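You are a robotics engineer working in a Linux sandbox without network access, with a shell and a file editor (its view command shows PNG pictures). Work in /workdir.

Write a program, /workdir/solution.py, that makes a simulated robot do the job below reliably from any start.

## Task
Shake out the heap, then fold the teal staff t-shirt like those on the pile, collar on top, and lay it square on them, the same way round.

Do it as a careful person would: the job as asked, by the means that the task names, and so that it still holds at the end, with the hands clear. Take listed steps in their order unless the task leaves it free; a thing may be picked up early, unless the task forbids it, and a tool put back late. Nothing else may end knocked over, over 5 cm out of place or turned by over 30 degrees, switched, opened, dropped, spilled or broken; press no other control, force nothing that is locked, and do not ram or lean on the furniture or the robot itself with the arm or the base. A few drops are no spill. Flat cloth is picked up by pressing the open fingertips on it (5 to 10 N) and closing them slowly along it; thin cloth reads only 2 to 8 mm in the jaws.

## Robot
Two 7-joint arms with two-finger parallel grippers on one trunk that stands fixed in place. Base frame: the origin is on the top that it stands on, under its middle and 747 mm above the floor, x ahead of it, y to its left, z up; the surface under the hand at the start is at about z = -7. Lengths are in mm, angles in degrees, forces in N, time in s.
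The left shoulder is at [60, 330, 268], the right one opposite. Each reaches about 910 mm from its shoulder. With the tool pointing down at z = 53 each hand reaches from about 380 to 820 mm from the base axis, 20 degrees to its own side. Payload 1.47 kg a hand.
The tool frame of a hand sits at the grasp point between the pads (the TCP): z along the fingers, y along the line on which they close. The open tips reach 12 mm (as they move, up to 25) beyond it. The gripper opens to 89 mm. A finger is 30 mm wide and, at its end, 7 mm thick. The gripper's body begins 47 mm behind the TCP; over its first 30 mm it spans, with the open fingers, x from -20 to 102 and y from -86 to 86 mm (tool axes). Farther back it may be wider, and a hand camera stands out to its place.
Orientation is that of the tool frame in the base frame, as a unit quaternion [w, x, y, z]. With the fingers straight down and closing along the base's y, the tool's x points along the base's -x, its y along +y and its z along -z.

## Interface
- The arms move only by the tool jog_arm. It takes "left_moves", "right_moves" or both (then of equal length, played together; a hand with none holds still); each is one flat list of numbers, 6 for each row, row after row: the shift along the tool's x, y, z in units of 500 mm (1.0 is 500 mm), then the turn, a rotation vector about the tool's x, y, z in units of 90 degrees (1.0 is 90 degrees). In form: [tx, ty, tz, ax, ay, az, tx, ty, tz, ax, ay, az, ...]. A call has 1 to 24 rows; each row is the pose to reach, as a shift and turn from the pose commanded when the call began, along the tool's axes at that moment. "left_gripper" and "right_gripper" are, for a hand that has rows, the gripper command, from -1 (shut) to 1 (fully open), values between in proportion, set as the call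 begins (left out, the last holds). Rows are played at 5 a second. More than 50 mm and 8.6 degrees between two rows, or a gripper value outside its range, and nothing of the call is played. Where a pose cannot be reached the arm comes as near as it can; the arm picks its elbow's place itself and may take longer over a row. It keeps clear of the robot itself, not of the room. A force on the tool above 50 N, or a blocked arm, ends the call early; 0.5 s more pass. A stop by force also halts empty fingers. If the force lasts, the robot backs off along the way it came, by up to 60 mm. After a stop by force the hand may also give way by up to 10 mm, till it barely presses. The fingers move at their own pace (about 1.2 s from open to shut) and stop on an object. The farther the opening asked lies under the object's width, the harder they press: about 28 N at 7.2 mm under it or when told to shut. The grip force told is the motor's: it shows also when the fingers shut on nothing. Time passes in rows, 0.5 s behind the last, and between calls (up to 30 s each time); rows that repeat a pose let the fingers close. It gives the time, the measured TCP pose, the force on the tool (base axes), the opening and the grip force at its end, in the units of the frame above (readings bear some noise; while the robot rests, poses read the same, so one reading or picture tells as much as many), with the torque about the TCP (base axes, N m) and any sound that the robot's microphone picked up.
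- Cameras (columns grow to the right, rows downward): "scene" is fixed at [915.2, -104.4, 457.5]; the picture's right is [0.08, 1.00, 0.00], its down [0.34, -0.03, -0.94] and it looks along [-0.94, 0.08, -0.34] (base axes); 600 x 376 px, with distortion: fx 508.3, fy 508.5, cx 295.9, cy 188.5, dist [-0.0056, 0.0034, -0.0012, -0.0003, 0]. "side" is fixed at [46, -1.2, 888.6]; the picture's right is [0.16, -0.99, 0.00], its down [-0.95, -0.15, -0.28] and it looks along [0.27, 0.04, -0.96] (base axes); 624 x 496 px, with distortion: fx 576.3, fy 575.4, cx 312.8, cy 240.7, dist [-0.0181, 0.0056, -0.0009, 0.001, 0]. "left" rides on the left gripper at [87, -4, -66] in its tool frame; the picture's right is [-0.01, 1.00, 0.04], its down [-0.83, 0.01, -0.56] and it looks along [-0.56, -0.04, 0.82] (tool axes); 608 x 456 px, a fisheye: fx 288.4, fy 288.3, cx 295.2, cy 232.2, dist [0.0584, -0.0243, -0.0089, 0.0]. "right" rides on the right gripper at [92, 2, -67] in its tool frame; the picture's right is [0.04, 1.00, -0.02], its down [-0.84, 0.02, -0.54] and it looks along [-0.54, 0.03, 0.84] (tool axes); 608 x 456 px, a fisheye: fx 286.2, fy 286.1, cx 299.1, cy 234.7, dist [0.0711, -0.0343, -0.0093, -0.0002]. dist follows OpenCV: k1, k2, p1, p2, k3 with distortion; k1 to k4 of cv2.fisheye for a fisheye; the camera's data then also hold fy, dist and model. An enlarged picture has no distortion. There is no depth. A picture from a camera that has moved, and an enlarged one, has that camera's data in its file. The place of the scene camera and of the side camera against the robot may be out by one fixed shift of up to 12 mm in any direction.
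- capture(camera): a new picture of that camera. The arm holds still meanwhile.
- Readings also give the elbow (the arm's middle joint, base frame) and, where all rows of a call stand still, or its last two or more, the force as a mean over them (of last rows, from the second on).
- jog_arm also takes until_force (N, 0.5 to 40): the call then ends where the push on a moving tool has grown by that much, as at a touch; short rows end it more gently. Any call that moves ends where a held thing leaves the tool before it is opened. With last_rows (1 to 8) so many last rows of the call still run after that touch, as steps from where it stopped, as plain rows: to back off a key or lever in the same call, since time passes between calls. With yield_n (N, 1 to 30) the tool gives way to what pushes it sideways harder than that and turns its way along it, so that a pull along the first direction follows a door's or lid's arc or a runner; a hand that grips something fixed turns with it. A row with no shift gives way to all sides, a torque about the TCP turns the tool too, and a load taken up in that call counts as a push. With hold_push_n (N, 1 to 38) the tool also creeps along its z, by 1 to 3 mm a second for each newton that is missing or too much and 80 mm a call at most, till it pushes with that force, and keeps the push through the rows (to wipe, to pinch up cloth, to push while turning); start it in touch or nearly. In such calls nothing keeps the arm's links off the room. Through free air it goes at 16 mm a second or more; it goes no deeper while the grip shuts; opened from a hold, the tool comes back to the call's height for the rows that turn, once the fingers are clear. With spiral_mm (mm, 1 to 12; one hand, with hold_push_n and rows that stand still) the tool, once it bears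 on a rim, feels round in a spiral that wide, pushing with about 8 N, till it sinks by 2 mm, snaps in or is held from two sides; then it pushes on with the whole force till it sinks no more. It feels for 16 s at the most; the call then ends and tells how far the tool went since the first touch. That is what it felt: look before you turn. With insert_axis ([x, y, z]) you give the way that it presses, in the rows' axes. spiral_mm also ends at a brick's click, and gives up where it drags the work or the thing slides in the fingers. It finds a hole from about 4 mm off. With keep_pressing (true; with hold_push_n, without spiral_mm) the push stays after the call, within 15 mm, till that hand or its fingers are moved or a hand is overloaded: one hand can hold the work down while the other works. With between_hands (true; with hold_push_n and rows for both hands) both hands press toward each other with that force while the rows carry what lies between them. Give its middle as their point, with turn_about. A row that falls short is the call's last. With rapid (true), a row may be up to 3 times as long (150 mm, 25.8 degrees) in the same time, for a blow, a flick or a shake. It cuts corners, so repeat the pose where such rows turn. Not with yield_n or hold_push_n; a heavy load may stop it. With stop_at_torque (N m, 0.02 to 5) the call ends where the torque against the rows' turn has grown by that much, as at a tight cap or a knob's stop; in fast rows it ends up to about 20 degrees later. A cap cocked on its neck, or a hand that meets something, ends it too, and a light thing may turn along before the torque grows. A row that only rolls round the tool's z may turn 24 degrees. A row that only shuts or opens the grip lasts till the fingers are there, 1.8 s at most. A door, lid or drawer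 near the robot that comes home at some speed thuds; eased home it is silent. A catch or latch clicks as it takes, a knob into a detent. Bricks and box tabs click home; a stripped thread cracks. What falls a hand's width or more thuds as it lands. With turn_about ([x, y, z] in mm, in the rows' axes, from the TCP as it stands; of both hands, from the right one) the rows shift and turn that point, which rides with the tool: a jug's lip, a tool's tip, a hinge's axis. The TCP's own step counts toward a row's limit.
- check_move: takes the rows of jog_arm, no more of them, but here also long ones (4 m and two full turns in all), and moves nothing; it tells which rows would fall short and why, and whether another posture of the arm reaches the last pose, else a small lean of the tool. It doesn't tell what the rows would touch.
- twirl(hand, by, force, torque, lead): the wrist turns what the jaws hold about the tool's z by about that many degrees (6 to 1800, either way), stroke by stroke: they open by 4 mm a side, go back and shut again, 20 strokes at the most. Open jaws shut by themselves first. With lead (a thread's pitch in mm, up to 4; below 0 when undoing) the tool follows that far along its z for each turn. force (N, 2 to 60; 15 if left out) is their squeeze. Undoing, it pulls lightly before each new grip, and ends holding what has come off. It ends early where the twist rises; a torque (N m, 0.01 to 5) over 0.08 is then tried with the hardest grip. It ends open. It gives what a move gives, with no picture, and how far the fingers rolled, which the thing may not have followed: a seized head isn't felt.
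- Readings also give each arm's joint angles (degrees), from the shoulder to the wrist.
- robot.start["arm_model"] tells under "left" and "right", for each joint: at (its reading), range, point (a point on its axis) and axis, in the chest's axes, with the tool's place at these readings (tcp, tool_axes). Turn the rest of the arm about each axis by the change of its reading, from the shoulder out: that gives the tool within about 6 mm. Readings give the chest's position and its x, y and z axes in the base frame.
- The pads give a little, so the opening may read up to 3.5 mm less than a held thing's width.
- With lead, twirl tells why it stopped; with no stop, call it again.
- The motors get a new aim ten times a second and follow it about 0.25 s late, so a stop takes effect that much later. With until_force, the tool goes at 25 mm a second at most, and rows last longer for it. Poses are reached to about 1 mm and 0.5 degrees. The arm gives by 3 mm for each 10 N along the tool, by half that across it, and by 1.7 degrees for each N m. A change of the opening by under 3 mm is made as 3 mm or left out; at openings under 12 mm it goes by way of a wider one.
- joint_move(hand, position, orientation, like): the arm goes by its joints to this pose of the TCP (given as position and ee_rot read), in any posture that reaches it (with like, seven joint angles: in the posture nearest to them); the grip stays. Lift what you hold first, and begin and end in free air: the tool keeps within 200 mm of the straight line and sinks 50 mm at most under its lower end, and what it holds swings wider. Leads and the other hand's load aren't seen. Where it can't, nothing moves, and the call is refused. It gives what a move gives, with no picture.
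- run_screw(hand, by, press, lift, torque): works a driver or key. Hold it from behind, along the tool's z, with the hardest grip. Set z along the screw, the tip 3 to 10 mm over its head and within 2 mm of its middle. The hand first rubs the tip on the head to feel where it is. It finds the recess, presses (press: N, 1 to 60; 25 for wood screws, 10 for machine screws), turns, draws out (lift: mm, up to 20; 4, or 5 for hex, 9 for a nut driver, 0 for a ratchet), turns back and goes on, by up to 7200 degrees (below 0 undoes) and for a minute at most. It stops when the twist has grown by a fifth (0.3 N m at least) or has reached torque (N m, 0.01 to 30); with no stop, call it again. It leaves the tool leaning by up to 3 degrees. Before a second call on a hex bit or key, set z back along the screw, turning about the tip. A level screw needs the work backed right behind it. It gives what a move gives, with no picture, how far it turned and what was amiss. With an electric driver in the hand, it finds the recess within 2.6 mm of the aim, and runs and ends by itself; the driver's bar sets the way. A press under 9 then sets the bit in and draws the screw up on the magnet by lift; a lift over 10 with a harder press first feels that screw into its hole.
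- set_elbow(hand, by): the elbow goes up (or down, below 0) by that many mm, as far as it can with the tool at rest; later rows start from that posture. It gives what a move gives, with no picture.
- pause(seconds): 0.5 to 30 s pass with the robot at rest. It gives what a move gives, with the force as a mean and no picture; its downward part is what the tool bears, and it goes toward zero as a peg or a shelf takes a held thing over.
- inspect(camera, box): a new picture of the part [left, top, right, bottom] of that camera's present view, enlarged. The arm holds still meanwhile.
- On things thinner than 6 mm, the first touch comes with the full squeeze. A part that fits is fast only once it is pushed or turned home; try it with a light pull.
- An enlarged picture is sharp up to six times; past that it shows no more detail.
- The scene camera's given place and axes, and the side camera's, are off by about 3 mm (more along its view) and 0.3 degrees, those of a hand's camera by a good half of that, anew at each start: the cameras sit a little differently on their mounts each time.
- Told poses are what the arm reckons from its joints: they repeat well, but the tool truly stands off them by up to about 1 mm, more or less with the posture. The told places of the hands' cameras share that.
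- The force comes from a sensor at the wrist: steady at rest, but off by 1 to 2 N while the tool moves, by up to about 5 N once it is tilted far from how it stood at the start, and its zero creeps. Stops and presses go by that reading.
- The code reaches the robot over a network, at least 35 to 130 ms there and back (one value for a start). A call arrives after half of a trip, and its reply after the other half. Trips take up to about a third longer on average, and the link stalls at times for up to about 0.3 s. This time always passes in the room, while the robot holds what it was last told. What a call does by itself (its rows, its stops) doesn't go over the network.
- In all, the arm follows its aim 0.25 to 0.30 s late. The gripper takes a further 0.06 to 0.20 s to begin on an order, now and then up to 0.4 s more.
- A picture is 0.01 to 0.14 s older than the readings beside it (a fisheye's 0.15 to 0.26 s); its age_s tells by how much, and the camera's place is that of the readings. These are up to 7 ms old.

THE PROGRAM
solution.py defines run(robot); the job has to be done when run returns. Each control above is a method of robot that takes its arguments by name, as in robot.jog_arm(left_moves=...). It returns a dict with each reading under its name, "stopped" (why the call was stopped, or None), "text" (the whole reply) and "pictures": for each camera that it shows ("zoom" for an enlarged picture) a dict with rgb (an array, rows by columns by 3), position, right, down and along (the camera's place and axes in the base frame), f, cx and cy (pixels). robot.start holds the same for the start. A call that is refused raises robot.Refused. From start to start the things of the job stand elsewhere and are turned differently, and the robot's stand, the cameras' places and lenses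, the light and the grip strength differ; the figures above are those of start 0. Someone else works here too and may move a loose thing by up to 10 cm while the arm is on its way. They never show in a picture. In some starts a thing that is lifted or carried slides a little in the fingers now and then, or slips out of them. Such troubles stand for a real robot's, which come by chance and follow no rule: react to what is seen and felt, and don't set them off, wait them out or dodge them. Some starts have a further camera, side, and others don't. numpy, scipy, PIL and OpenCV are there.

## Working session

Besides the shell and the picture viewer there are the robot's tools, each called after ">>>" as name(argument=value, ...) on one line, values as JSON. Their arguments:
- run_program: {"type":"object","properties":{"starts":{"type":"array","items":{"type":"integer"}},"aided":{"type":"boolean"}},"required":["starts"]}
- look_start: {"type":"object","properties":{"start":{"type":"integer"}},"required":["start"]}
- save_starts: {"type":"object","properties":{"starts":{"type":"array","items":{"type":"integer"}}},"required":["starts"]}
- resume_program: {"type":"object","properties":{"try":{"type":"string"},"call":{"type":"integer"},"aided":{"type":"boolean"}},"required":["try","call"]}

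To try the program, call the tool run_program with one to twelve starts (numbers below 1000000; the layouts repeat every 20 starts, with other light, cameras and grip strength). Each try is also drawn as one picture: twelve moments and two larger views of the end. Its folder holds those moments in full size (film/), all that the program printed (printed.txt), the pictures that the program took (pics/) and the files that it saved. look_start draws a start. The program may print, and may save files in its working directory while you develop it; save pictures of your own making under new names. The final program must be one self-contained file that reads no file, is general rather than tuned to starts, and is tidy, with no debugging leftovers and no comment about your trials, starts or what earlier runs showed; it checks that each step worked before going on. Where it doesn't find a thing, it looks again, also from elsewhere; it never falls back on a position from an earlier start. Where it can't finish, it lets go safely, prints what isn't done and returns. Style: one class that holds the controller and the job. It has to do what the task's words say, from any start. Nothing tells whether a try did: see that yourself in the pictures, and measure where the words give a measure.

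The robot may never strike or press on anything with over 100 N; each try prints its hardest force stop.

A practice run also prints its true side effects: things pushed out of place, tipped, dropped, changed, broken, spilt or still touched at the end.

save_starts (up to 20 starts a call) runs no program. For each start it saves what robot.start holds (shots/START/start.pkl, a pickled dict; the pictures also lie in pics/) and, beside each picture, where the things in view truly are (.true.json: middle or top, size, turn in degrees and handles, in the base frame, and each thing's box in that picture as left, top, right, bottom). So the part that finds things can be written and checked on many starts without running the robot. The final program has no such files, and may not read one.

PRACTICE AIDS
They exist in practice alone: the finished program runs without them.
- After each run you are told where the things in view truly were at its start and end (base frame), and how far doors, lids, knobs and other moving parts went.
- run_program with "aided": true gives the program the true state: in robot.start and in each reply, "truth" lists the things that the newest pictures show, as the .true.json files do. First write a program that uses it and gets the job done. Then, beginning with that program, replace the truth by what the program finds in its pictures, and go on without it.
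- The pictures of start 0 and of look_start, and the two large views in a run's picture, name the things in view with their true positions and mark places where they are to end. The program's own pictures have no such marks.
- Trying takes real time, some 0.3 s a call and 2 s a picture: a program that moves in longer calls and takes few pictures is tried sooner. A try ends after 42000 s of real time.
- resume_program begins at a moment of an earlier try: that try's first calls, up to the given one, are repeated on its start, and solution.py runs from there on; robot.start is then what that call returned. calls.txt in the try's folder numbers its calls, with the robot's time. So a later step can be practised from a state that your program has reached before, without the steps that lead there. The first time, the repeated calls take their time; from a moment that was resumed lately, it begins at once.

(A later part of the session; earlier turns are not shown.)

```bash
cd /workdir && cat dev/job1.py
```

```text
    # ------------------------------------------------------------------ survey

    def lookout(self, hand):
        """The pose from which the left hand overlooks the free bench, and the right the pile."""
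        if self.pile is None:
            return np.array([480.0, 270.0 * OUTWARD[hand], 490.0]), self.aim(0, 14)
        y = (self.side + self.inner) / 2 if hand == "left" else self.pile["middle"][1]
        return np.array([450.0, y, 490.0]), self.aim(0, 6)

    def search(self, hand, find):
        """What a function finds in a hand's picture, taken from here or else from nearby."""
        place, turn = self.pose[hand]
        for shift in ([0, -70, 30], [-40, 50, 50]):
            try:
                return find(self.capture(hand))
            except Trouble:
                self.move({hand: (place + shift, turn)})
        return find(self.capture(hand))

    def survey(self):
        """Find the bench's edges and height, and the pile."""
        for hand in HANDS:
            self.swing_to(hand, self.lookout(hand))
        picture, (angle, self.front, self.side) = self.search("left", lambda seen: (seen, self.bench_edges(seen)))
        self.set_frame(self.bench @ Rotation.from_euler("z", angle, degrees=True).as_matrix(), self.level[2])
        spots = [[self.front - 70, y] for y in min(self.side - 150, 330) + np.array([0, -60, 60, -120, -180])]
        bare = self.at(ndimage.distance_transform_edt(1 - self.teal(self.plan_view(picture))) * CELL, spots)
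        spot = spots[np.argmax(np.minimum(bare, 60))]
        self.move({"left": (spot + [60], self.aim(0))}, grip={"left": 20})
        if not self.touch("left", 70):
            raise Trouble("the bench top wasn't felt")
        self.set_frame(self.bench, self.reading["left_position"][2] - TIP)
        _, self.front, self.side = self.bench_edges(picture)
        self.search("right", self.find_pile)
        self.move({hand: self.lookout(hand) for hand in HANDS}, grip={"left": OPEN})
        self.search("right", self.find_pile)

    def find_pile(self, picture, height=45.0):
        """Find the oblong of the folded shirts, whose top is at about this height."""
        cloth = self.teal(self.plan_view(picture, height))
        for radius in (8, 50, 100):
            for mask in self.blobs(cv2.morphologyEx(cloth, cv2.MORPH_OPEN, self.disc(radius)), 60000):
                pile = self.rectangle(mask)
                if pile["fill"] > 0.83 and pile["length"] < 1.45 * pile["width"]:
                    self.set_pile(dict(pile, height=height), picture)
                    return
        raise Trouble("the pile doesn't show")

    def set_pile(self, pile, picture):
        self.pile = dict(pile, corner=self.pile_corner(pile, picture))
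        self.inner = self.corners(pile, 20)[:, 1].max()

    def pile_corner(self, pile, picture):
        """The far right corner of the pile, which the shirt leaves in view, and its right edge's bearing."""
        mask = self.teal(self.plan_view(picture, pile["height"]))
        corner, angle = self.corners(pile)[3], pile["angle"]
        for _ in range(3):
            outside = corner - np.array([pile["length"] / 2, 125]) @ self.axes(angle)
            side, inward = self.straight_edge(1 - mask, outside, angle + 90, np.arange(-60.0, 121, 10))
            angle = inward - 90
            axes = self.axes(angle)
            far = self.rim(mask, side + np.arange(25.0, 75, 5)[:, None] * axes[1], angle)
            corner = side + axes[0] * np.median((far - side) @ axes[0])
        return corner, angle

    def track_pile(self):
        """Follow the pile with the right hand's camera, in case it has been moved."""
        pile, picture = self.pile, self.capture("right")
        (before, old_angle), (now, angle) = pile["corner"], self.pile_corner(pile, picture)
        turn = angle - old_angle
        if 20 < np.linalg.norm(now - before) < 140 and abs(turn) < 20:
            middle = now + (pile["middle"] - before) @ self.axes(turn)
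            self.set_pile(dict(pile, middle=middle, angle=pile["angle"] + turn), picture)

    def beyond_pile(self, points):
        """How far places lie outside the pile's edges."""
        offsets = (points - self.pile["middle"]) @ self.axes(self.pile["angle"]).T
        return (np.abs(offsets) - [self.pile["length"] / 2, self.pile["width"] / 2]).max(axis=-1)

    def find_shirt(self, picture, height=5.0, near=None):
        """The patch that the shirt covers beside the pile: the largest, or that nearest a place."""
        mask = self.teal(self.plan_view(picture, height))
        eye = self.to_bench(picture["position"])
        foot = self.corners(self.pile, 14)
        top = eye[:2] + (foot - eye[:2]) * (eye[2] - height) / (eye[2] - self.pile["height"])
        cells = ((np.vstack([foot, top]) - MAP_ORIGIN) / CELL)[:, ::-1].round().astype(np.int32)
        cv2.fillConvexPoly(mask, cv2.convexHull(cells), 0)
        found = self.blobs(mask, 2000)
        if not found:
            raise Trouble("the shirt doesn't show")
        if near is None:
            return found[0]
        return min(found, key=lambda patch: np.linalg.norm(self.cells(patch) - near, axis=1).min())

    # ---------------------------------------------------------------- handling

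    def approach(self, spots, above=130.0):
        """Goals that bring the open fingertips down on the cloth at (place, heading)."""
        return {hand: [self.easy(hand, np.r_[place, TIP + above], heading),
                       (np.r_[place, TIP + 45], self.aim(heading)), (np.r_[place, TIP + 4], self.aim(heading))]
                for hand, (place, heading) in spots.items()}

    def pinch(self, spots, width=56.0, above=130.0):
        """Pinch the cloth on the bench at (place, heading); tell whether all these hands hold it."""
        self.move(self.approach(spots, above), step=80, grip=dict.fromkeys(spots, width))
        return self.shut(spots)

    def shut(self, hands):
        """Press the open fingertips on the cloth and shut them; tell whether all hold cloth."""
        self.play({hand: [self.pose[hand]] * 2 for hand in hands}, dict.fromkeys(hands, 0), hold_push_n=6)
        self.facing.update({hand: OUTWARD[hand] for hand in hands})
        return all(map(self.holds, hands))

    def let_go(self, views):
        """Open these hands and take them up to their poses."""
        self.play({hand: [self.pose[hand]] * 2 for hand in views}, dict.fromkeys(views, 45))
        self.move({hand: [self.shifted(hand, [0, 0, 70]), view] for hand, view in views.items()},
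                  step=80, grip=dict.fromkeys(views, OPEN))
        self.untwist(views)

    def shifted(self, hand, shift):
        """The hand's pose moved by so much, with the lean that the new place needs."""
        place, turn = self.pose[hand]
        now, then = self.tilt(hand, [place, place + shift])
        return place + shift, then @ now.T @ turn

    def pair(self, middle, z, span, angle=0.0, turn=90.0):
        """Poses of both hands that hold the shirt between them."""
        across = self.direction(angle + 90) * span / 2
        return {hand: self.easy(hand, np.r_[middle + out * across, z], angle + turn * self.facing[hand])
                for hand, out in OUTWARD.items()}

    def carry(self, *stops, **options):
        """Take the shirt through these poses of both hands."""
        self.move({hand: [stop[hand] for stop in stops] for hand in HANDS}, **options)
        if not all(map(self.holds, HANDS)):
            raise Trouble("the shirt slipped out of a hand")

    def span(self):
        return np.linalg.norm(self.pose["left"][0] - self.pose["right"][0])

    def heading_for(self, hand, place, heading):
        """This side for the camera, or the opposite one if the wrist can't turn so far."""
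        reach = self.bearing(place - self.shoulder(hand)[:2])
        return heading if abs(self.wrap(heading - reach)) < 158 else heading + 180

    def sharpness(self, mask, points):
        """The share of bare bench round places on the shirt's outline."""
        return 1 - self.at(cv2.blur(mask.astype(np.float32), (41, 41)), points)

    def tip_spot(self, hand, mask, tip, inset):
        """A place just inside a tip of the outline, and the heading out of the cloth."""
        cells = self.cells(mask)
        outward = self.unit(tip - cells[np.linalg.norm(cells - tip, axis=1) < 60].mean(axis=0))
        place = tip - outward * inset
        return place, self.heading_for(hand, place, self.bearing(outward))

    def take_tip(self, hand, merit, near=None, height=8.0, above=130.0):
        """Pinch the place on the shirt's outline that has the most merit and is in reach."""
        view = self.pose[hand]
        for inset in (24, 32, 40):
            mask = self.search(hand, lambda picture: self.find_shirt(picture, height, near))
            points = self.outline(mask)
            radius = np.linalg.norm(points - self.shoulder(hand)[:2], axis=1)
            usable = ((radius > 240) & (radius < 735) & (points[:, 0] > 150) & (points[:, 0] < self.front - 8)
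                      & (points[:, 1] > self.pile["middle"][1]) & (points[:, 1] < self.side - 8))
            merits = np.where(usable, merit(mask, points), -np.inf)
            while merits.max() > -np.inf:
                tip = points[np.argmax(merits)]
                spots = {hand: self.tip_spot(hand, mask, tip, inset)}
                if self.beyond_pile(spots[hand][0]) > 48 and self.feasible(self.approach(spots, above)):
                    break
                merits[np.linalg.norm(points - tip, axis=1) < 25] = -np.inf
            else:
                raise Trouble(f"no tip of the shirt is in the {hand} hand's reach")
            if self.pinch(spots, above=above):
                return
            self.let_go({hand: view})
        raise Trouble(f"the {hand} hand got no hold of the shirt")

    # ------------------------------------------------------------- shaking out

    def pick_up(self):
        """Get two tips of the shirt that lie far apart into the hands."""
        if not any(map(self.holds, HANDS)) and not (self.draped and self.take_from_pile()):
            self.take_tip("left", lambda mask, points: self.sharpness(mask, points) - 0.2 * (points[:, 0] < 180),
                          height=25, above=170)
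        self.draped = False
        hand = "left" if self.holds("left") else "right"
        self.hand_over(hand)
        self.grip({hand: OPEN})
        self.hand_over(OTHER[hand])

    def take_from_pile(self):
        """Pinch the shirt where it bulges above the pile's top; tell whether it was there."""
        pile = self.pile
        for across, depth in ((0, 0), (70, 4), (-70, 8)):
            spot = pile["middle"] + [120, across] @ self.axes(pile["angle"])
            self.move({"right": [(np.r_[spot, pile["height"] + TIP + above], self.aim(pile["angle"]))
                                 for above in (60, -depth)]}, grip={"right": 56})
            self.grip({"right": 0})
            if self.holds("right"):
                return True
            self.let_go({"right": self.lookout("right")})
        return False

    def hand_over(self, hand):
        """Shake the shirt in one hand, lay its lowest tip out, and take that with the other."""
        other, out = OTHER[hand], OUTWARD[hand]
        if hand == "left":
            spot, start = np.array([420.0, self.inner + 170]), np.array([420.0, self.inner + 110])
            watch = np.array([470.0, spot[1] - 330, 260]), self.aim(-90, 55, 90)
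        else:
            spot = start = np.array([400.0, min(self.inner + 270, 190)])
            watch = np.array([560.0, min(spot[1] + 250, self.side - 150), 200]), self.aim(55, 28, -125)
        offset = spot - self.shoulder(hand)[:2]
        top = np.r_[spot, min(920, 340 + np.sqrt(635 ** 2 - (np.linalg.norm(offset) - WRIST) ** 2))]
        rise = np.r_[(self.pose[hand][0][:2] + spot) / 2, max(380, self.pose[hand][0][2])]
        self.move({hand: [self.easy(hand, rise), (top, self.aim(self.bearing(offset), 90, self.bearing(offset)))],
                   other: [(np.r_[watch[0][:2], 420], self.aim(0)), watch]}, step=70)
        self.flick(hand)
        while (length := self.hanging_length(hand)) is None:
            if self.pose[hand][0][2] < 350 or not self.holds(hand):
                raise Trouble("no cloth hangs from the hand")
            self.move({hand: self.easy(hand, self.pose[hand][0] - [0, 0, 140])}, step=80)
        first = np.r_[start, min(self.pose[hand][0][2], length + 30)]
        last = np.r_[start + [20, out * 320], max(length - 230, 120)]
        view = np.r_[450, min(start[1] - out * 90, self.side - 110), 380], self.aim(0, 6)
        self.move({hand: [self.easy(hand, first), self.easy(hand, last)], other: [(None, None), view]})
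        self.take_tip(other, lambda mask, points: -out * points[:, 1], near=start + [0, out * 120])

    def flick(self, hand):
        """Flap the level hand down and up from the wrist."""
        place, turn = self.pose[hand]
        lever = [WRIST_OFFSET, 0, WRIST]
        dips = Rotation.from_euler("y", -24 * np.c_[[1, 2, 1, 0] * 2 + [1, 0] * 2], degrees=True).as_matrix()
        self.play(self.rehearse({hand: [(place + (t - turn) @ lever, t) for t in turn @ dips]}), rapid=True)

    def hanging_length(self, hand):
        """How far the shirt hangs down from a hand, as the other one sees it."""
        picture = self.capture(OTHER[hand])
        top, eye = self.pose[hand][0], self.to_bench(picture["position"])
        ahead, across = self.axes(self.bearing(top - eye))
        heights, offsets = np.meshgrid(np.arange(0, top[2], CELL), np.arange(-200, 200, CELL), indexing="ij")
        mask = self.teal(self.sample(picture, np.dstack([top[:2] + offsets[..., None] * across, heights])))
        rays = [np.r_[corner, z] - eye for corner in self.corners(self.pile, 15) for z in (0, self.pile["height"] + 5)]
        rays = [ray * ((top - eye)[:2] @ ahead) / (ray[:2] @ ahead) for ray in rays if ray[:2] @ ahead > 20]
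        if len(rays) > 2:
            pile = np.array([[ray[:2] @ across + 200, eye[2] + ray[2]] for ray in rays]) / CELL
            cv2.fillConvexPoly(mask, cv2.convexHull(pile.round().astype(np.int32)), 0)
        found = self.blobs(mask, 1200)
        return top[2] - np.nonzero(found[0])[0].min() * CELL if found else None

    def lane(self, span):
        """The y along which hands so far apart carry the shirt over the free bench."""
        return min((self.side + self.inner) / 2, self.side - 86 - span / 2)

    def shake_out(self, z, most):
        """Lift the shirt in both hands, pull it just taut and shake it; tell the hands' distance."""
        middle = [self.front - 100, self.lane(most)]
        least = min(max(self.span() - 15, 300), most - 20)
        low = {hand: self.shifted(hand, [0, 0, max(0, 120 - self.pose[hand][0][2])]) for hand in HANDS}
        self.carry(low, self.pair([460, middle[1]], 400, min(least, 420)), self.pair(middle, z, least), step=70)
        self.carry(self.pair(middle, z, most), step=5, until_force=2.5)
        span = self.span() - 8
        self.untwist()
        self.play(self.rehearse({hand: [(place + [50 * dip, -4 * OUTWARD[hand], -100 * dip], turn)
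                                        for dip in [1, 0] * 3 + [0]]
                                 for hand, (place, turn) in self.pose.items()}), rapid=True)
        return span

    def lay_out(self, span):
        """Lay the hanging shirt down toward the robot; by the sleeves, draw it over the bench's edge."""
        y = self.lane(span)
        if SLEEVE_SPANS[0] < span < SLEEVE_SPANS[1]:
            way = [(self.front + 50, 600), (self.front + 50, 440), (235, 840 - 0.75 * self.front)]
        else:
            high = 500 if span > SLEEVE_SPANS[0] else 660
            way = [(self.front - 40, high), (235, high - 350)]
        self.carry(*[self.pair([x, y], z, span - 6) for x, z in way])

    def find_hem(self, mask):
        """The left and the right corner of the hem, if the shirt's far end is square and as wide as that."""
        cells = self.cells(mask)
        strips = {}
        for angle in range(-24, 25, 2):
            turned = cells @ self.axes(angle).T
            strips[angle] = turned[np.abs(np.percentile(turned[:, 0], 99) - 50 - turned[:, 0]) < 50]
        angle = max(strips, key=lambda angle: len(strips[angle]))
        far, (right, left) = strips[angle][:, 0].max(), np.percentile(strips[angle][:, 1], [0.5, 99.5])
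        corners = np.array([[far, left], [far, right]]) @ self.axes(angle)
        fill = len(strips[angle]) * CELL ** 2 / (100 * (left - right))
        if fill < 0.925 or not 405 < left - right < 500 or corners[:, 0].min() < 350:
            return None
        points = self.outline(mask)
        return np.array([points[np.linalg.norm(points - corner, axis=1).argmin()] for corner in corners])

    def take_hem(self, corners):
        angle = self.bearing(corners[0] - corners[1]) - 90
        spots = {}
        for (hand, out), corner in zip(OUTWARD.items(), corners):
            place = np.minimum(corner - np.array([20, 22 * out]) @ self.axes(angle), [self.front - 24, np.inf])
            reach = self.bearing(place - self.shoulder(hand)[:2])
            spots[hand] = place, np.clip(angle + 90 * out, reach - 155, reach + 155)
        if not self.pinch(spots):
            raise Trouble("a corner of the hem wasn't caught")

    def lay_collar(self, span):
        """Lay the shirt's lower end at the far edge; if it is the collar, tell where, and if its front is up."""
        x, y = self.front - 15, self.lane(span)
        for _ in range(3):
            self.carry(self.pair([x, y], 680, span), self.pair([x - 190, y], 480, span, turn=60))
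            picture = self.capture("right")
            mask = self.find_shirt(picture, 4, [x - 100, y])
            cells = self.cells(mask)
            cells = cells[np.abs(cells[:, 1] - y) < 330]
            top = np.percentile(cells[:, 0], 99.9) if len(cells) else 0
            if top < x - 120:
                return None
            end = cells[cells[:, 0] > top - 60]
            middle = end[:, 1].mean()
            starts = np.c_[np.full(9, top - 50), middle + np.linspace(-40, 40, 9)]
            neck = np.array([np.median(self.rim(mask, starts, 0)[:, 0]), middle])
            if neck[0] > self.front - 6:
                x -= 35
            elif neck[0] < self.front - 40:
                x += self.front - 24 - neck[0]
            elif 130 < len(end) * CELL ** 2 / 60 < 340 and abs(middle - y) < 90:
                close = self.enlarge("right", picture, np.r_[neck - [55, 0], 4], 115)
                return neck, self.neckline(close, np.r_[neck, 4], 0, 45)[0] > SEAM
            else:
                return None
        return None

    def swap_hands(self):
        """Put both held corners down, one behind the other, and take each with the other hand."""
        y = min(self.side - 235, self.inner + 390)
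        line = np.clip(self.inner + 70, -90, 70)
        ends = {"left": np.array([self.front - 55, line + 30]), "right": np.array([205.0, line])}
        self.carry(self.pair([410, y], 690, 290), self.pair([410, y], 270, 290),
                   {"left": self.easy("left", np.r_[ends["left"], 40], 0),
                    "right": self.easy("right", np.r_[ends["right"], 40], -90)}, step=60)
        self.let_go({hand: self.lookout(hand) for hand in HANDS})
        mask = self.search("left", self.find_shirt)
        points = self.outline(mask)
        spots = {}
        for hand in HANDS:
            near = points[np.linalg.norm(points - ends[OTHER[hand]], axis=1) < 70]
            if not len(near):
                raise Trouble("a corner of the hem doesn't show where it was put down")
            spots[hand] = self.tip_spot(hand, mask, near[np.argmax(self.sharpness(mask, near))], 24)[0], 15 * OUTWARD[hand]
        if not self.pinch(spots, above=150):
            raise Trouble("a corner of the hem wasn't caught")
        self.facing["left"] *= -1

    def spread(self):
        """Work the shirt round until the hands hold its hem and it lies back up; tell where its collar is."""
        hand, by_hem = "right", False
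        for turn in range(10):
            span = self.shake_out(710 if turn else 620, HEM_SPANS[1] + 10 if by_hem else SLEEVE_SPANS[1] + 12)
            if by_hem or HEM_SPANS[0] < span < HEM_SPANS[1]:
                if collar := self.lay_collar(span):
                    neck, by_hem = collar
                    if not by_hem:
                        return neck
                    self.swap_hands()
                    continue
                self.carry(self.pair([235, self.lane(span)], 330, span))
            else:
                self.lay_out(span)
            self.carry(self.pair([250, self.lane(span)], 110, span - 40))
            self.let_go({hand: self.lookout(hand) if hand == "left" else self.easy(hand, [440, 50, 450], 0)})
            near = [400, self.lane(span)]
            hem = self.find_hem(self.search(hand, lambda picture: self.find_shirt(picture, near=near)))
            if by_hem := hem is not None:
                self.let_go({OTHER[hand]: self.shifted(OTHER[hand], [120, 0, 90])})
                self.take_hem(hem)
            else:
                self.take_tip(hand, lambda mask, points: points[:, 0], near)
                hand = OTHER[hand]
        raise Trouble("the shirt didn't come open")
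```

```bash
cd /workdir && cat dev/job2.py
```

```text
    # ----------------------------------------------------------------- folding

    def halve(self, neck):
        """Lay the upper half out, carry the hem over to just short of the collar, and let it go."""
        span = self.span()
        way = [(300, 350), (250, 290), (150, 190), (64, 55)]
        self.carry(*[self.pair(neck - [back, 0], z, span) for back, z in way], step=44)
        self.let_go({hand: self.lookout(hand) for hand in HANDS})

    def take_crease(self, neck):
        """Pinch both ends of the halved shirt's crease; tell the shirt's length and width."""
        mask = self.search("left", lambda picture: self.find_shirt(picture, 14))
        crease, angle = self.straight_edge(mask, neck - [200, 0], 180, np.arange(-170.0, 171, 10))
        axes = self.axes(angle - 180)
        starts = crease + np.arange(20.0, 45, 5)[:, None] * axes[0]
        left, right = (np.median((self.rim(mask, starts, angle - 90 * out) - crease) @ axes[1]) for out in (1, -1))
        length = (neck - crease) @ axes[0]
        if abs(length + 5 - self.pile["length"]) > 25 or left - right < 1.4 * self.pile["width"]:
            raise Trouble("the shirt didn't halve to the pile's length")
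        for inset in (20, 30, 40):
            spots = {"left": (crease + np.array([inset, left - 32]) @ axes, angle + 90),
                     "right": (crease + np.array([inset, right + 32]) @ axes, angle - 90)}
            if self.feasible(self.approach(spots)):
                break
        if not self.pinch(spots):
            raise Trouble("the crease wasn't caught")
        self.facing = {hand: -out for hand, out in OUTWARD.items()}
        return length, left - right

    def turn_over(self, length):
        """Lift the halved shirt and lay it front up beside the pile, collar nearest; tell where its crease is."""
        span, axes = self.span() - 4, self.axes(SLANT)
        held = (self.pose["left"][0] + self.pose["right"][0])[:2] / 2
        x, shoulder = min(self.front - 45, 555), self.shoulder("right")
        end = np.array([x, min(shoulder[1] + np.sqrt(700 ** 2 - (x - shoulder[0]) ** 2), self.inner + 290)])
        end += np.array([10, -self.pile["width"] / 2]) @ axes
        start = end - axes[0] * (length + 15)
        last = {hand: (place + [0, 0, self.pile["height"] * (hand == "right")],
                       self.aim(SLANT + 90 * self.facing[hand], 20, SLANT + 180))
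                for hand, (place, _) in self.pair(end, 50, span, SLANT).items()}
        self.carry(self.pair(held + [50, 0], 150, span), self.pair(held + [170, 0], length + 110, span),
                   self.pair(start, length + 100, span, SLANT), step=44)
        self.untwist()
        self.carry(self.pair(start, length + 50, span, SLANT), self.pair(end - axes[0] * 80, 140, span, SLANT),
                   last, step=36)
        self.let_go({"left": self.easy("left", [430, end[1] + 140, 490], 0), "right": self.lookout("right")})
        return end + axes[0] * 20

    def take_side(self, crease, width):
        """Pinch the halved shirt along its left fold; tell where, along it, and how much cloth is right of it."""
        picture = self.capture("left")
        mask = self.find_shirt(picture, 14)
        crease, angle = self.straight_edge(mask, crease - self.direction(SLANT) * 120, SLANT, np.arange(60.0, 181, 10))
        axes = self.axes(angle)
        starts = crease + axes[1] * 120 - np.arange(20.0, 45, 5)[:, None] * axes[0]
        crease = crease + axes[1] * (np.median((self.rim(mask, starts, angle + 90) - crease) @ axes[1]) - width / 2)
        starts = crease - axes[0] * 200 + np.linspace(-40, 40, 9)[:, None] * axes[1]
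        length = np.median((crease - self.rim(self.find_shirt(picture), starts, angle + 180)) @ axes[0])
        neck = self.front_collar("left", picture, np.r_[crease - axes[0] * length, 6], angle + 180)
        askew = (neck - crease) @ axes[1]
        if abs(length + 5 - self.pile["length"]) > 25 or abs(askew) > 55:
            raise Trouble("the halved shirt didn't stay square")
        line = self.pile["width"] / 2 - 3
        grips = {"left": 72 - length / 2, "right": length / 2 - 32}
        if not self.pinch({hand: (neck + np.array([length / 2 + along, line]) @ axes, angle)
                           for hand, along in grips.items()}, 60):
            raise Trouble("the side fold wasn't caught")
        grips["right"] -= 3
        return grips, HALF_BODY + line + askew / 2

    def draping(self, grips, across, height, lean=0):
        """Poses that put the fingertips above the pile: so far along, across and above its top."""
        pile = self.pile
        poses = {}
        for hand, along in grips.items():
            tip = np.r_[pile["middle"] + np.array([along, across]) @ self.axes(pile["angle"]), pile["height"] + height]
            if hand == "left":
                offset = tip - self.shoulder(hand)
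                far = np.linalg.norm(offset + [0, 0, 110])
                full = 75 + np.degrees(np.arctan2(offset[2], np.hypot(*offset[:2])))
                turn = self.aim(pile["angle"], np.interp(far, [450, 700, 880], [min(full - 25, 45), min(full - 18, 45), full]),
                                np.interp(far, [700, 880], [pile["angle"] - 90, self.bearing(offset)]))
            elif lean:
                turn = self.aim(pile["angle"], lean, pile["angle"] - 90)
            else:
                turn = self.easy(hand, tip + [0, 0, TIP], pile["angle"])[1]
            poses[hand] = tip - TIP * turn[:, 2], turn
        return poses

    def drape(self, grips, cloth):
        """Lay the shirt on the pile to the right and back, so that both of its sides fold under."""
        hang, half = cloth - TIP, self.pile["width"] / 2
        flap = cloth - 2 * half - 21
        peel = {hand: self.shifted(hand, np.r_[30 * self.direction(SLANT - 90), 130]) for hand in HANDS}
        self.carry(peel, self.draping(grips, 230, 380), self.draping(grips, flap - half + 150, hang + 150), step=44)
        self.draped = True
        self.untwist()
        self.track_pile()
        for farthest in np.arange(-half - 5, 0, 8):
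            way = [self.draping(grips, max(across, farthest), height, lean) for across, height, lean in (
                (flap - half, hang, 0), (-half - 5, hang - flap + 15, 0), (30 - half, hang - flap - 7, 0),
                (half - 90, 100, 25), (half - 18, 22, 45))]
            if self.feasible({hand: [stop[hand] for stop in way] for hand in HANDS}, 26):
                break
        self.carry(*way, step=26)
        self.play({hand: [self.pose[hand]] * 2 for hand in HANDS}, dict.fromkeys(HANDS, 28))
        back = {hand: (place - axes[:, 2] * 70, axes) for hand, (place, axes) in self.pose.items()}
        self.move({"left": [back["left"], (back["left"][0] + [0, 100, 160], None)],
                   "right": [back["right"], self.lookout("right")]})
        self.swing_to("left", self.lookout("left"))
        self.grip(dict.fromkeys(HANDS, OPEN))

    def check_fold(self):
        """See that the shirt lies within the pile's edges, with its collar on top and in the middle."""
        pile, picture = self.pile, self.capture("right")
        axes, top = self.axes(pile["angle"]), pile["height"] + 12
        mask = cv2.morphologyEx(self.teal(self.plan_view(picture, top)), cv2.MORPH_OPEN, self.disc(14))
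        for patch in self.blobs(mask):
            if self.beyond_pile(self.outline(patch)).max() > 24:
                raise Trouble("the shirt sticks out beyond the pile")
        starts = pile["middle"] + np.linspace(-40, 40, 9)[:, None] * axes[1]
        neck = np.median(self.rim(mask, starts, pile["angle"] + 180), axis=0)
        neck = self.front_collar("right", picture, np.r_[neck, top], pile["angle"] + 180)
        if abs((neck - pile["middle"]) @ axes[1]) > 28:
            raise Trouble("the collar isn't in the middle")

    # ----------------------------------------------------------------- the job

    def regroup(self):
        """Bring both hands to their lookouts from wherever they are; one may keep hold of the shirt."""
        keeper = next(filter(self.holds, HANDS), None)
        self.grip({hand: 60 for hand in HANDS if hand != keeper})
        waiting = list(HANDS)
        for hand in HANDS * 2:
            way = {hand: [self.shifted(hand, [0, 0, 80 * (self.pose[hand][0][2] < 300)]), self.lookout(hand)]}
            if hand in waiting and self.feasible(way):
                self.move(way, step=80)
                waiting.remove(hand)
        for hand in waiting:
            place, turn = self.pose[hand]
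            self.play({hand: [(place + [0, 0, rise], turn) for rise in (35, 70, 105)]})
            self.swing_to(hand, self.lookout(hand))
        self.untwist()
        self.grip({hand: OPEN for hand in HANDS if hand != keeper})

    def put_down(self):
        """Leave the shirt on the free bench, with the hands clear of it."""
        self.regroup()
        for hand in filter(self.holds, HANDS):
            spot = [420, self.inner + 200]
            self.move({hand: [self.easy(hand, spot + [z]) for z in (300, 90)]})
            self.let_go({hand: self.lookout(hand)})

    def attempt(self):
        if self.pile is None:
            self.survey()
        else:
            self.regroup()
            if not self.draped and not self.holds("right"):
                self.track_pile()
        self.pick_up()
        neck = self.spread()
        self.halve(neck)
        length, width = self.take_crease(neck)
        self.drape(*self.take_side(self.turn_over(length), width))
        self.check_fold()

    def run(self):
        for _ in range(ATTEMPTS):
            try:
                self.attempt()
                print("The shirt lies folded on the pile.")
                return
            except (Trouble, self.robot.Refused) as trouble:
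                print(f"Setback: {trouble}.")
            if self.reading["time"] > PATIENCE:
                break
        try:
            self.put_down()
        except (Trouble, self.robot.Refused):
            self.robot.jog_arm(left_moves=[0.0] * 6, right_moves=[0.0] * 6, left_gripper=1.0, right_gripper=1.0)
        print("Not done: the shirt doesn't lie neatly folded on the pile.")


def run(robot):
    ShirtFolder(robot).run()
```

```bash
cd /workdir; cat dev/b.sh dev/m.sh dev/full.py dev/mk.py dev/hooks.py
```

```text
cd /workdir; cat dev/core.py dev/job1.py dev/job2.py dev/hooks.py dev/$1.py dev/starts.py > solution.py
cd /workdir; export OMP_NUM_THREADS=1 OPENBLAS_NUM_THREADS=1; sed 's#/tmp/mock#/tmp/mock2#g' dev/mock.py > /tmp/mock2.py
python dev/mock.py $(seq 0 9) > /tmp/m1 & python /tmp/mock2.py $(seq 10 19) > /tmp/m2; wait; cat /tmp/m1 /tmp/m2
class Job(Dev):
    def job(s): s.run()
LIMIT = 270
import os
NECK = float(os.environ.get('NECK', 30))
class Job(Dev):
    fake = None; nl = 0
    def take_tip(s, hand, merit, near=None, height=8., above=130.):
        if near is None: return super().take_tip(hand, merit, near, height, above)
        p, h = (np.array([480., 200]), 0) if s.nl else (np.array(near) + [0, OUTWARD[hand] * 60], 90 * OUTWARD[hand])
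        s.pinch({hand: (p, s.heading_for(hand, p, h))})
    def hanging_length(s, h): return 750.
    def shake_out(s, z, most):
        super().shake_out(z, min(most, [682, 530, 620, 445, 445][s.nl] + 8)); s.nl += 1
        return [682, 530, 620, 445, 445][s.nl - 1]
    def find_hem(s, mask):
        return np.array([[s.front - 70, s.lane(620) + o * 232] for o in (1, -1)]) if s.nl == 3 else None
    def find_shirt(s, picture, height=5., near=None):
        if s.fake is not None:
            m = np.zeros(MAP_SHAPE, np.uint8); cv2.fillConvexPoly(m, ((s.corners(s.fake) - MAP_ORIGIN) / CELL)[:, ::-1].astype(np.int32), 1); return m
        return super().find_shirt(picture, height, near)
    def lay_out(s, span):
        s.fake = dict(middle=np.array([400, s.lane(span)]), angle=0, length=200, width=200); super().lay_out(span)
    def lay_collar(s, span):
        s.fake = dict(middle=np.array([s.front - NECK - 100, s.lane(span)]), angle=0, length=200, width=240); r = super().lay_collar(span)
        return r[0], s.nl == 4 and not os.environ.get('NOSWAP')
    def swap_hands(s):
        line = np.clip(s.inner + 70, -90, 70)
        s.fake = dict(middle=np.array([(s.front - 55 + 205) / 2, line + 140]), angle=0, length=s.front - 55 - 205 + 40, width=290); super().swap_hands()
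    def take_crease(s, neck):
        s.fake = dict(middle=neck - [170, 0], angle=0, length=340, width=464); return super().take_crease(neck)
    def take_side(s, crease, width):
        s.fake = dict(middle=crease - 170 * s.direction(SLANT), angle=SLANT, length=340, width=464); return super().take_side(crease, width)
    def front_collar(s, camera, picture, neck, angle): s.enlarge(camera, picture, neck, 150); return neck[:2]
    def check_fold(s): s.say('DONE')
    def job(s): s.attempt()


import time, pickle, traceback
LOG = open('log.txt', 'w', buffering=1)
def log(*a): LOG.write(' '.join(map(str, a)) + '\n')
np.set_printoptions(precision=0, suppress=True, linewidth=200)
class Counted:
    def __init__(s, r): s.r = r; s.n = 0; s.start = r.start; s.Refused = r.Refused; s.truth = r.start.get('truth')
    def __getattr__(s, k):
        f = getattr(s.r, k)
        def g(**kw):
            s.n += 1; rep = f(**kw)
            if rep.get('truth'): s.truth = rep['truth']
            if rep.get('stopped') and 'asked' not in rep['stopped']: log('  STOP', rep['stopped'])
            return rep
        return g
class Dev(ShirtFolder):
    def __init__(s, robot):
        s.t0 = time.time(); s.np = 0; super().__init__(Counted(robot))
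    def say(s, m=''):
        l = s.reading
        log(f'[#{s.robot.n} {time.time()-s.t0:.0f}s t={l["time"]:.0f}]', m, *[f"{h[0].upper()}{s.measured(h)[0].round().astype(int).tolist()} F{s.force(h).round(1).tolist()} o{l[h+'_opening']}".replace(', ', ',') for h in HANDS])
    def capture(s, c):
        p = super().capture(c); s.keep(p, c); return p
    def state(s): return {k: v for k, v in s.__dict__.items() if k not in ('robot', 'reading', 't0', 'np')}
    def keep(s, p, c):
        q = dict(p); q['rgb'] = cv2.imencode('.jpg', p['rgb'], [cv2.IMWRITE_JPEG_QUALITY, 97, cv2.IMWRITE_JPEG_SAMPLING_FACTOR, cv2.IMWRITE_JPEG_SAMPLING_FACTOR_444])[1]
        pickle.dump(dict(pic=q, state=s.state(), K=s.kp(False)), open(f'p{s.robot.n:03d}_{c}.pkl', 'wb'))
    def kp(s, show=True):
        t = s.robot.truth
        for T in (t['things'] if isinstance(t, dict) else t or []):
            if 'staff' in T['name']:
                K = s.to_bench(T['own_corners'] + [T['neck']])
                if show: log('   HHSSN', str(K.round().astype(int).tolist()).replace(', ', ','), T['lies_open'], round(T['top_z'] - s.level[2]))
                return K
    def enlarge(s, c, pic, place, r):
        p = super().enlarge(c, pic, place, r); s.keep(p, 'zoom'); return p
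    def shots(s, m):
        s.capture('scene'); s.capture('right'); s.capture('left'); s.kp(); s.say(m); log('   q', s.joints('left'), s.joints('right'))
    def shut(s, hands):
        r = super().shut(hands); s.say('pinched'); log('   ff', *[s.reading[h + '_finger_force'] for h in HANDS]); return r
    def survey(s):
        super().survey(); log(s.front, s.side, round(s.inner), s.level, {k: np.round(v, 1).tolist() for k, v in s.pile.items() if k != 'corner'})
    def set_pile(s, p, pic):
        if s.pile is not None: s.say(f'PILEMOVED {p["middle"] - s.pile["middle"]} {p["angle"] - s.pile["angle"]:.1f}')
        super().set_pile(p, pic)
    def hanging_length(s, h):
        r = super().hanging_length(h); s.say(f'hang {r and round(r)}'); return r
    def shake_out(s, z, most):
        if s.reading['time'] > LIMIT: raise TimeoutError
        r = super().shake_out(z, most); s.say(f'stretched {r:.0f}'); return r
    def find_hem(s, m):
        r = super().find_hem(m); s.kp(); s.say(f'LAID {r is not None}'); return r
    def lay_collar(s, span):
        r = super().lay_collar(span); K = s.kp(); s.say(f'COLLAR {r and (r[0].round().tolist(), bool(r[1]))}' + (f' true {K[4,:2]} {K[0,1] > K[1,1]}' if K is not None else '')); return r
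    def neckline(s, *a):
        r = super().neckline(*a); log('   seam', round(r[0], 2), a[1]); return r
    def swap_hands(s): s.say('SWAP x'); super().swap_hands(); s.kp()
    def take_crease(s, neck):
        try: r = None; r = super().take_crease(neck); return r
        finally: s.kp(); s.say(f'HALVED {r and np.round(r)}')
    def take_side(s, *a):
        try: r = None; r = super().take_side(*a); return r
        finally: s.kp(); s.say(f'TURNED {r and (round(r[0]["right"]), round(r[1]))}')
    def feasible(s, *a):
        r = super().feasible(*a)
        if not r: log('   infeasible', a[1:])
        return r
    def check_fold(s):
        s.say('DRAPED x'); s.enlarge('right', s.capture('right'), np.r_[s.pile['middle'], 60], 260); s.kp(); super().check_fold(); s.say('DONE')
    def attempt(s):
        if s.reading['time'] > LIMIT: raise TimeoutError
        try: super().attempt()
        except (Trouble, s.robot.Refused) as e:
            log('   ', [(f.name, f.lineno) for f in traceback.extract_tb(e.__traceback__)]); s.say(f'TROUBLE {e}'); raise
LIMIT = 1e9
def run(robot):
    s = Job(robot)
    try: s.job()
    except Exception as e: log([(f.name, f.lineno) for f in traceback.extract_tb(e.__traceback__)]); s.say(repr(e))
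```

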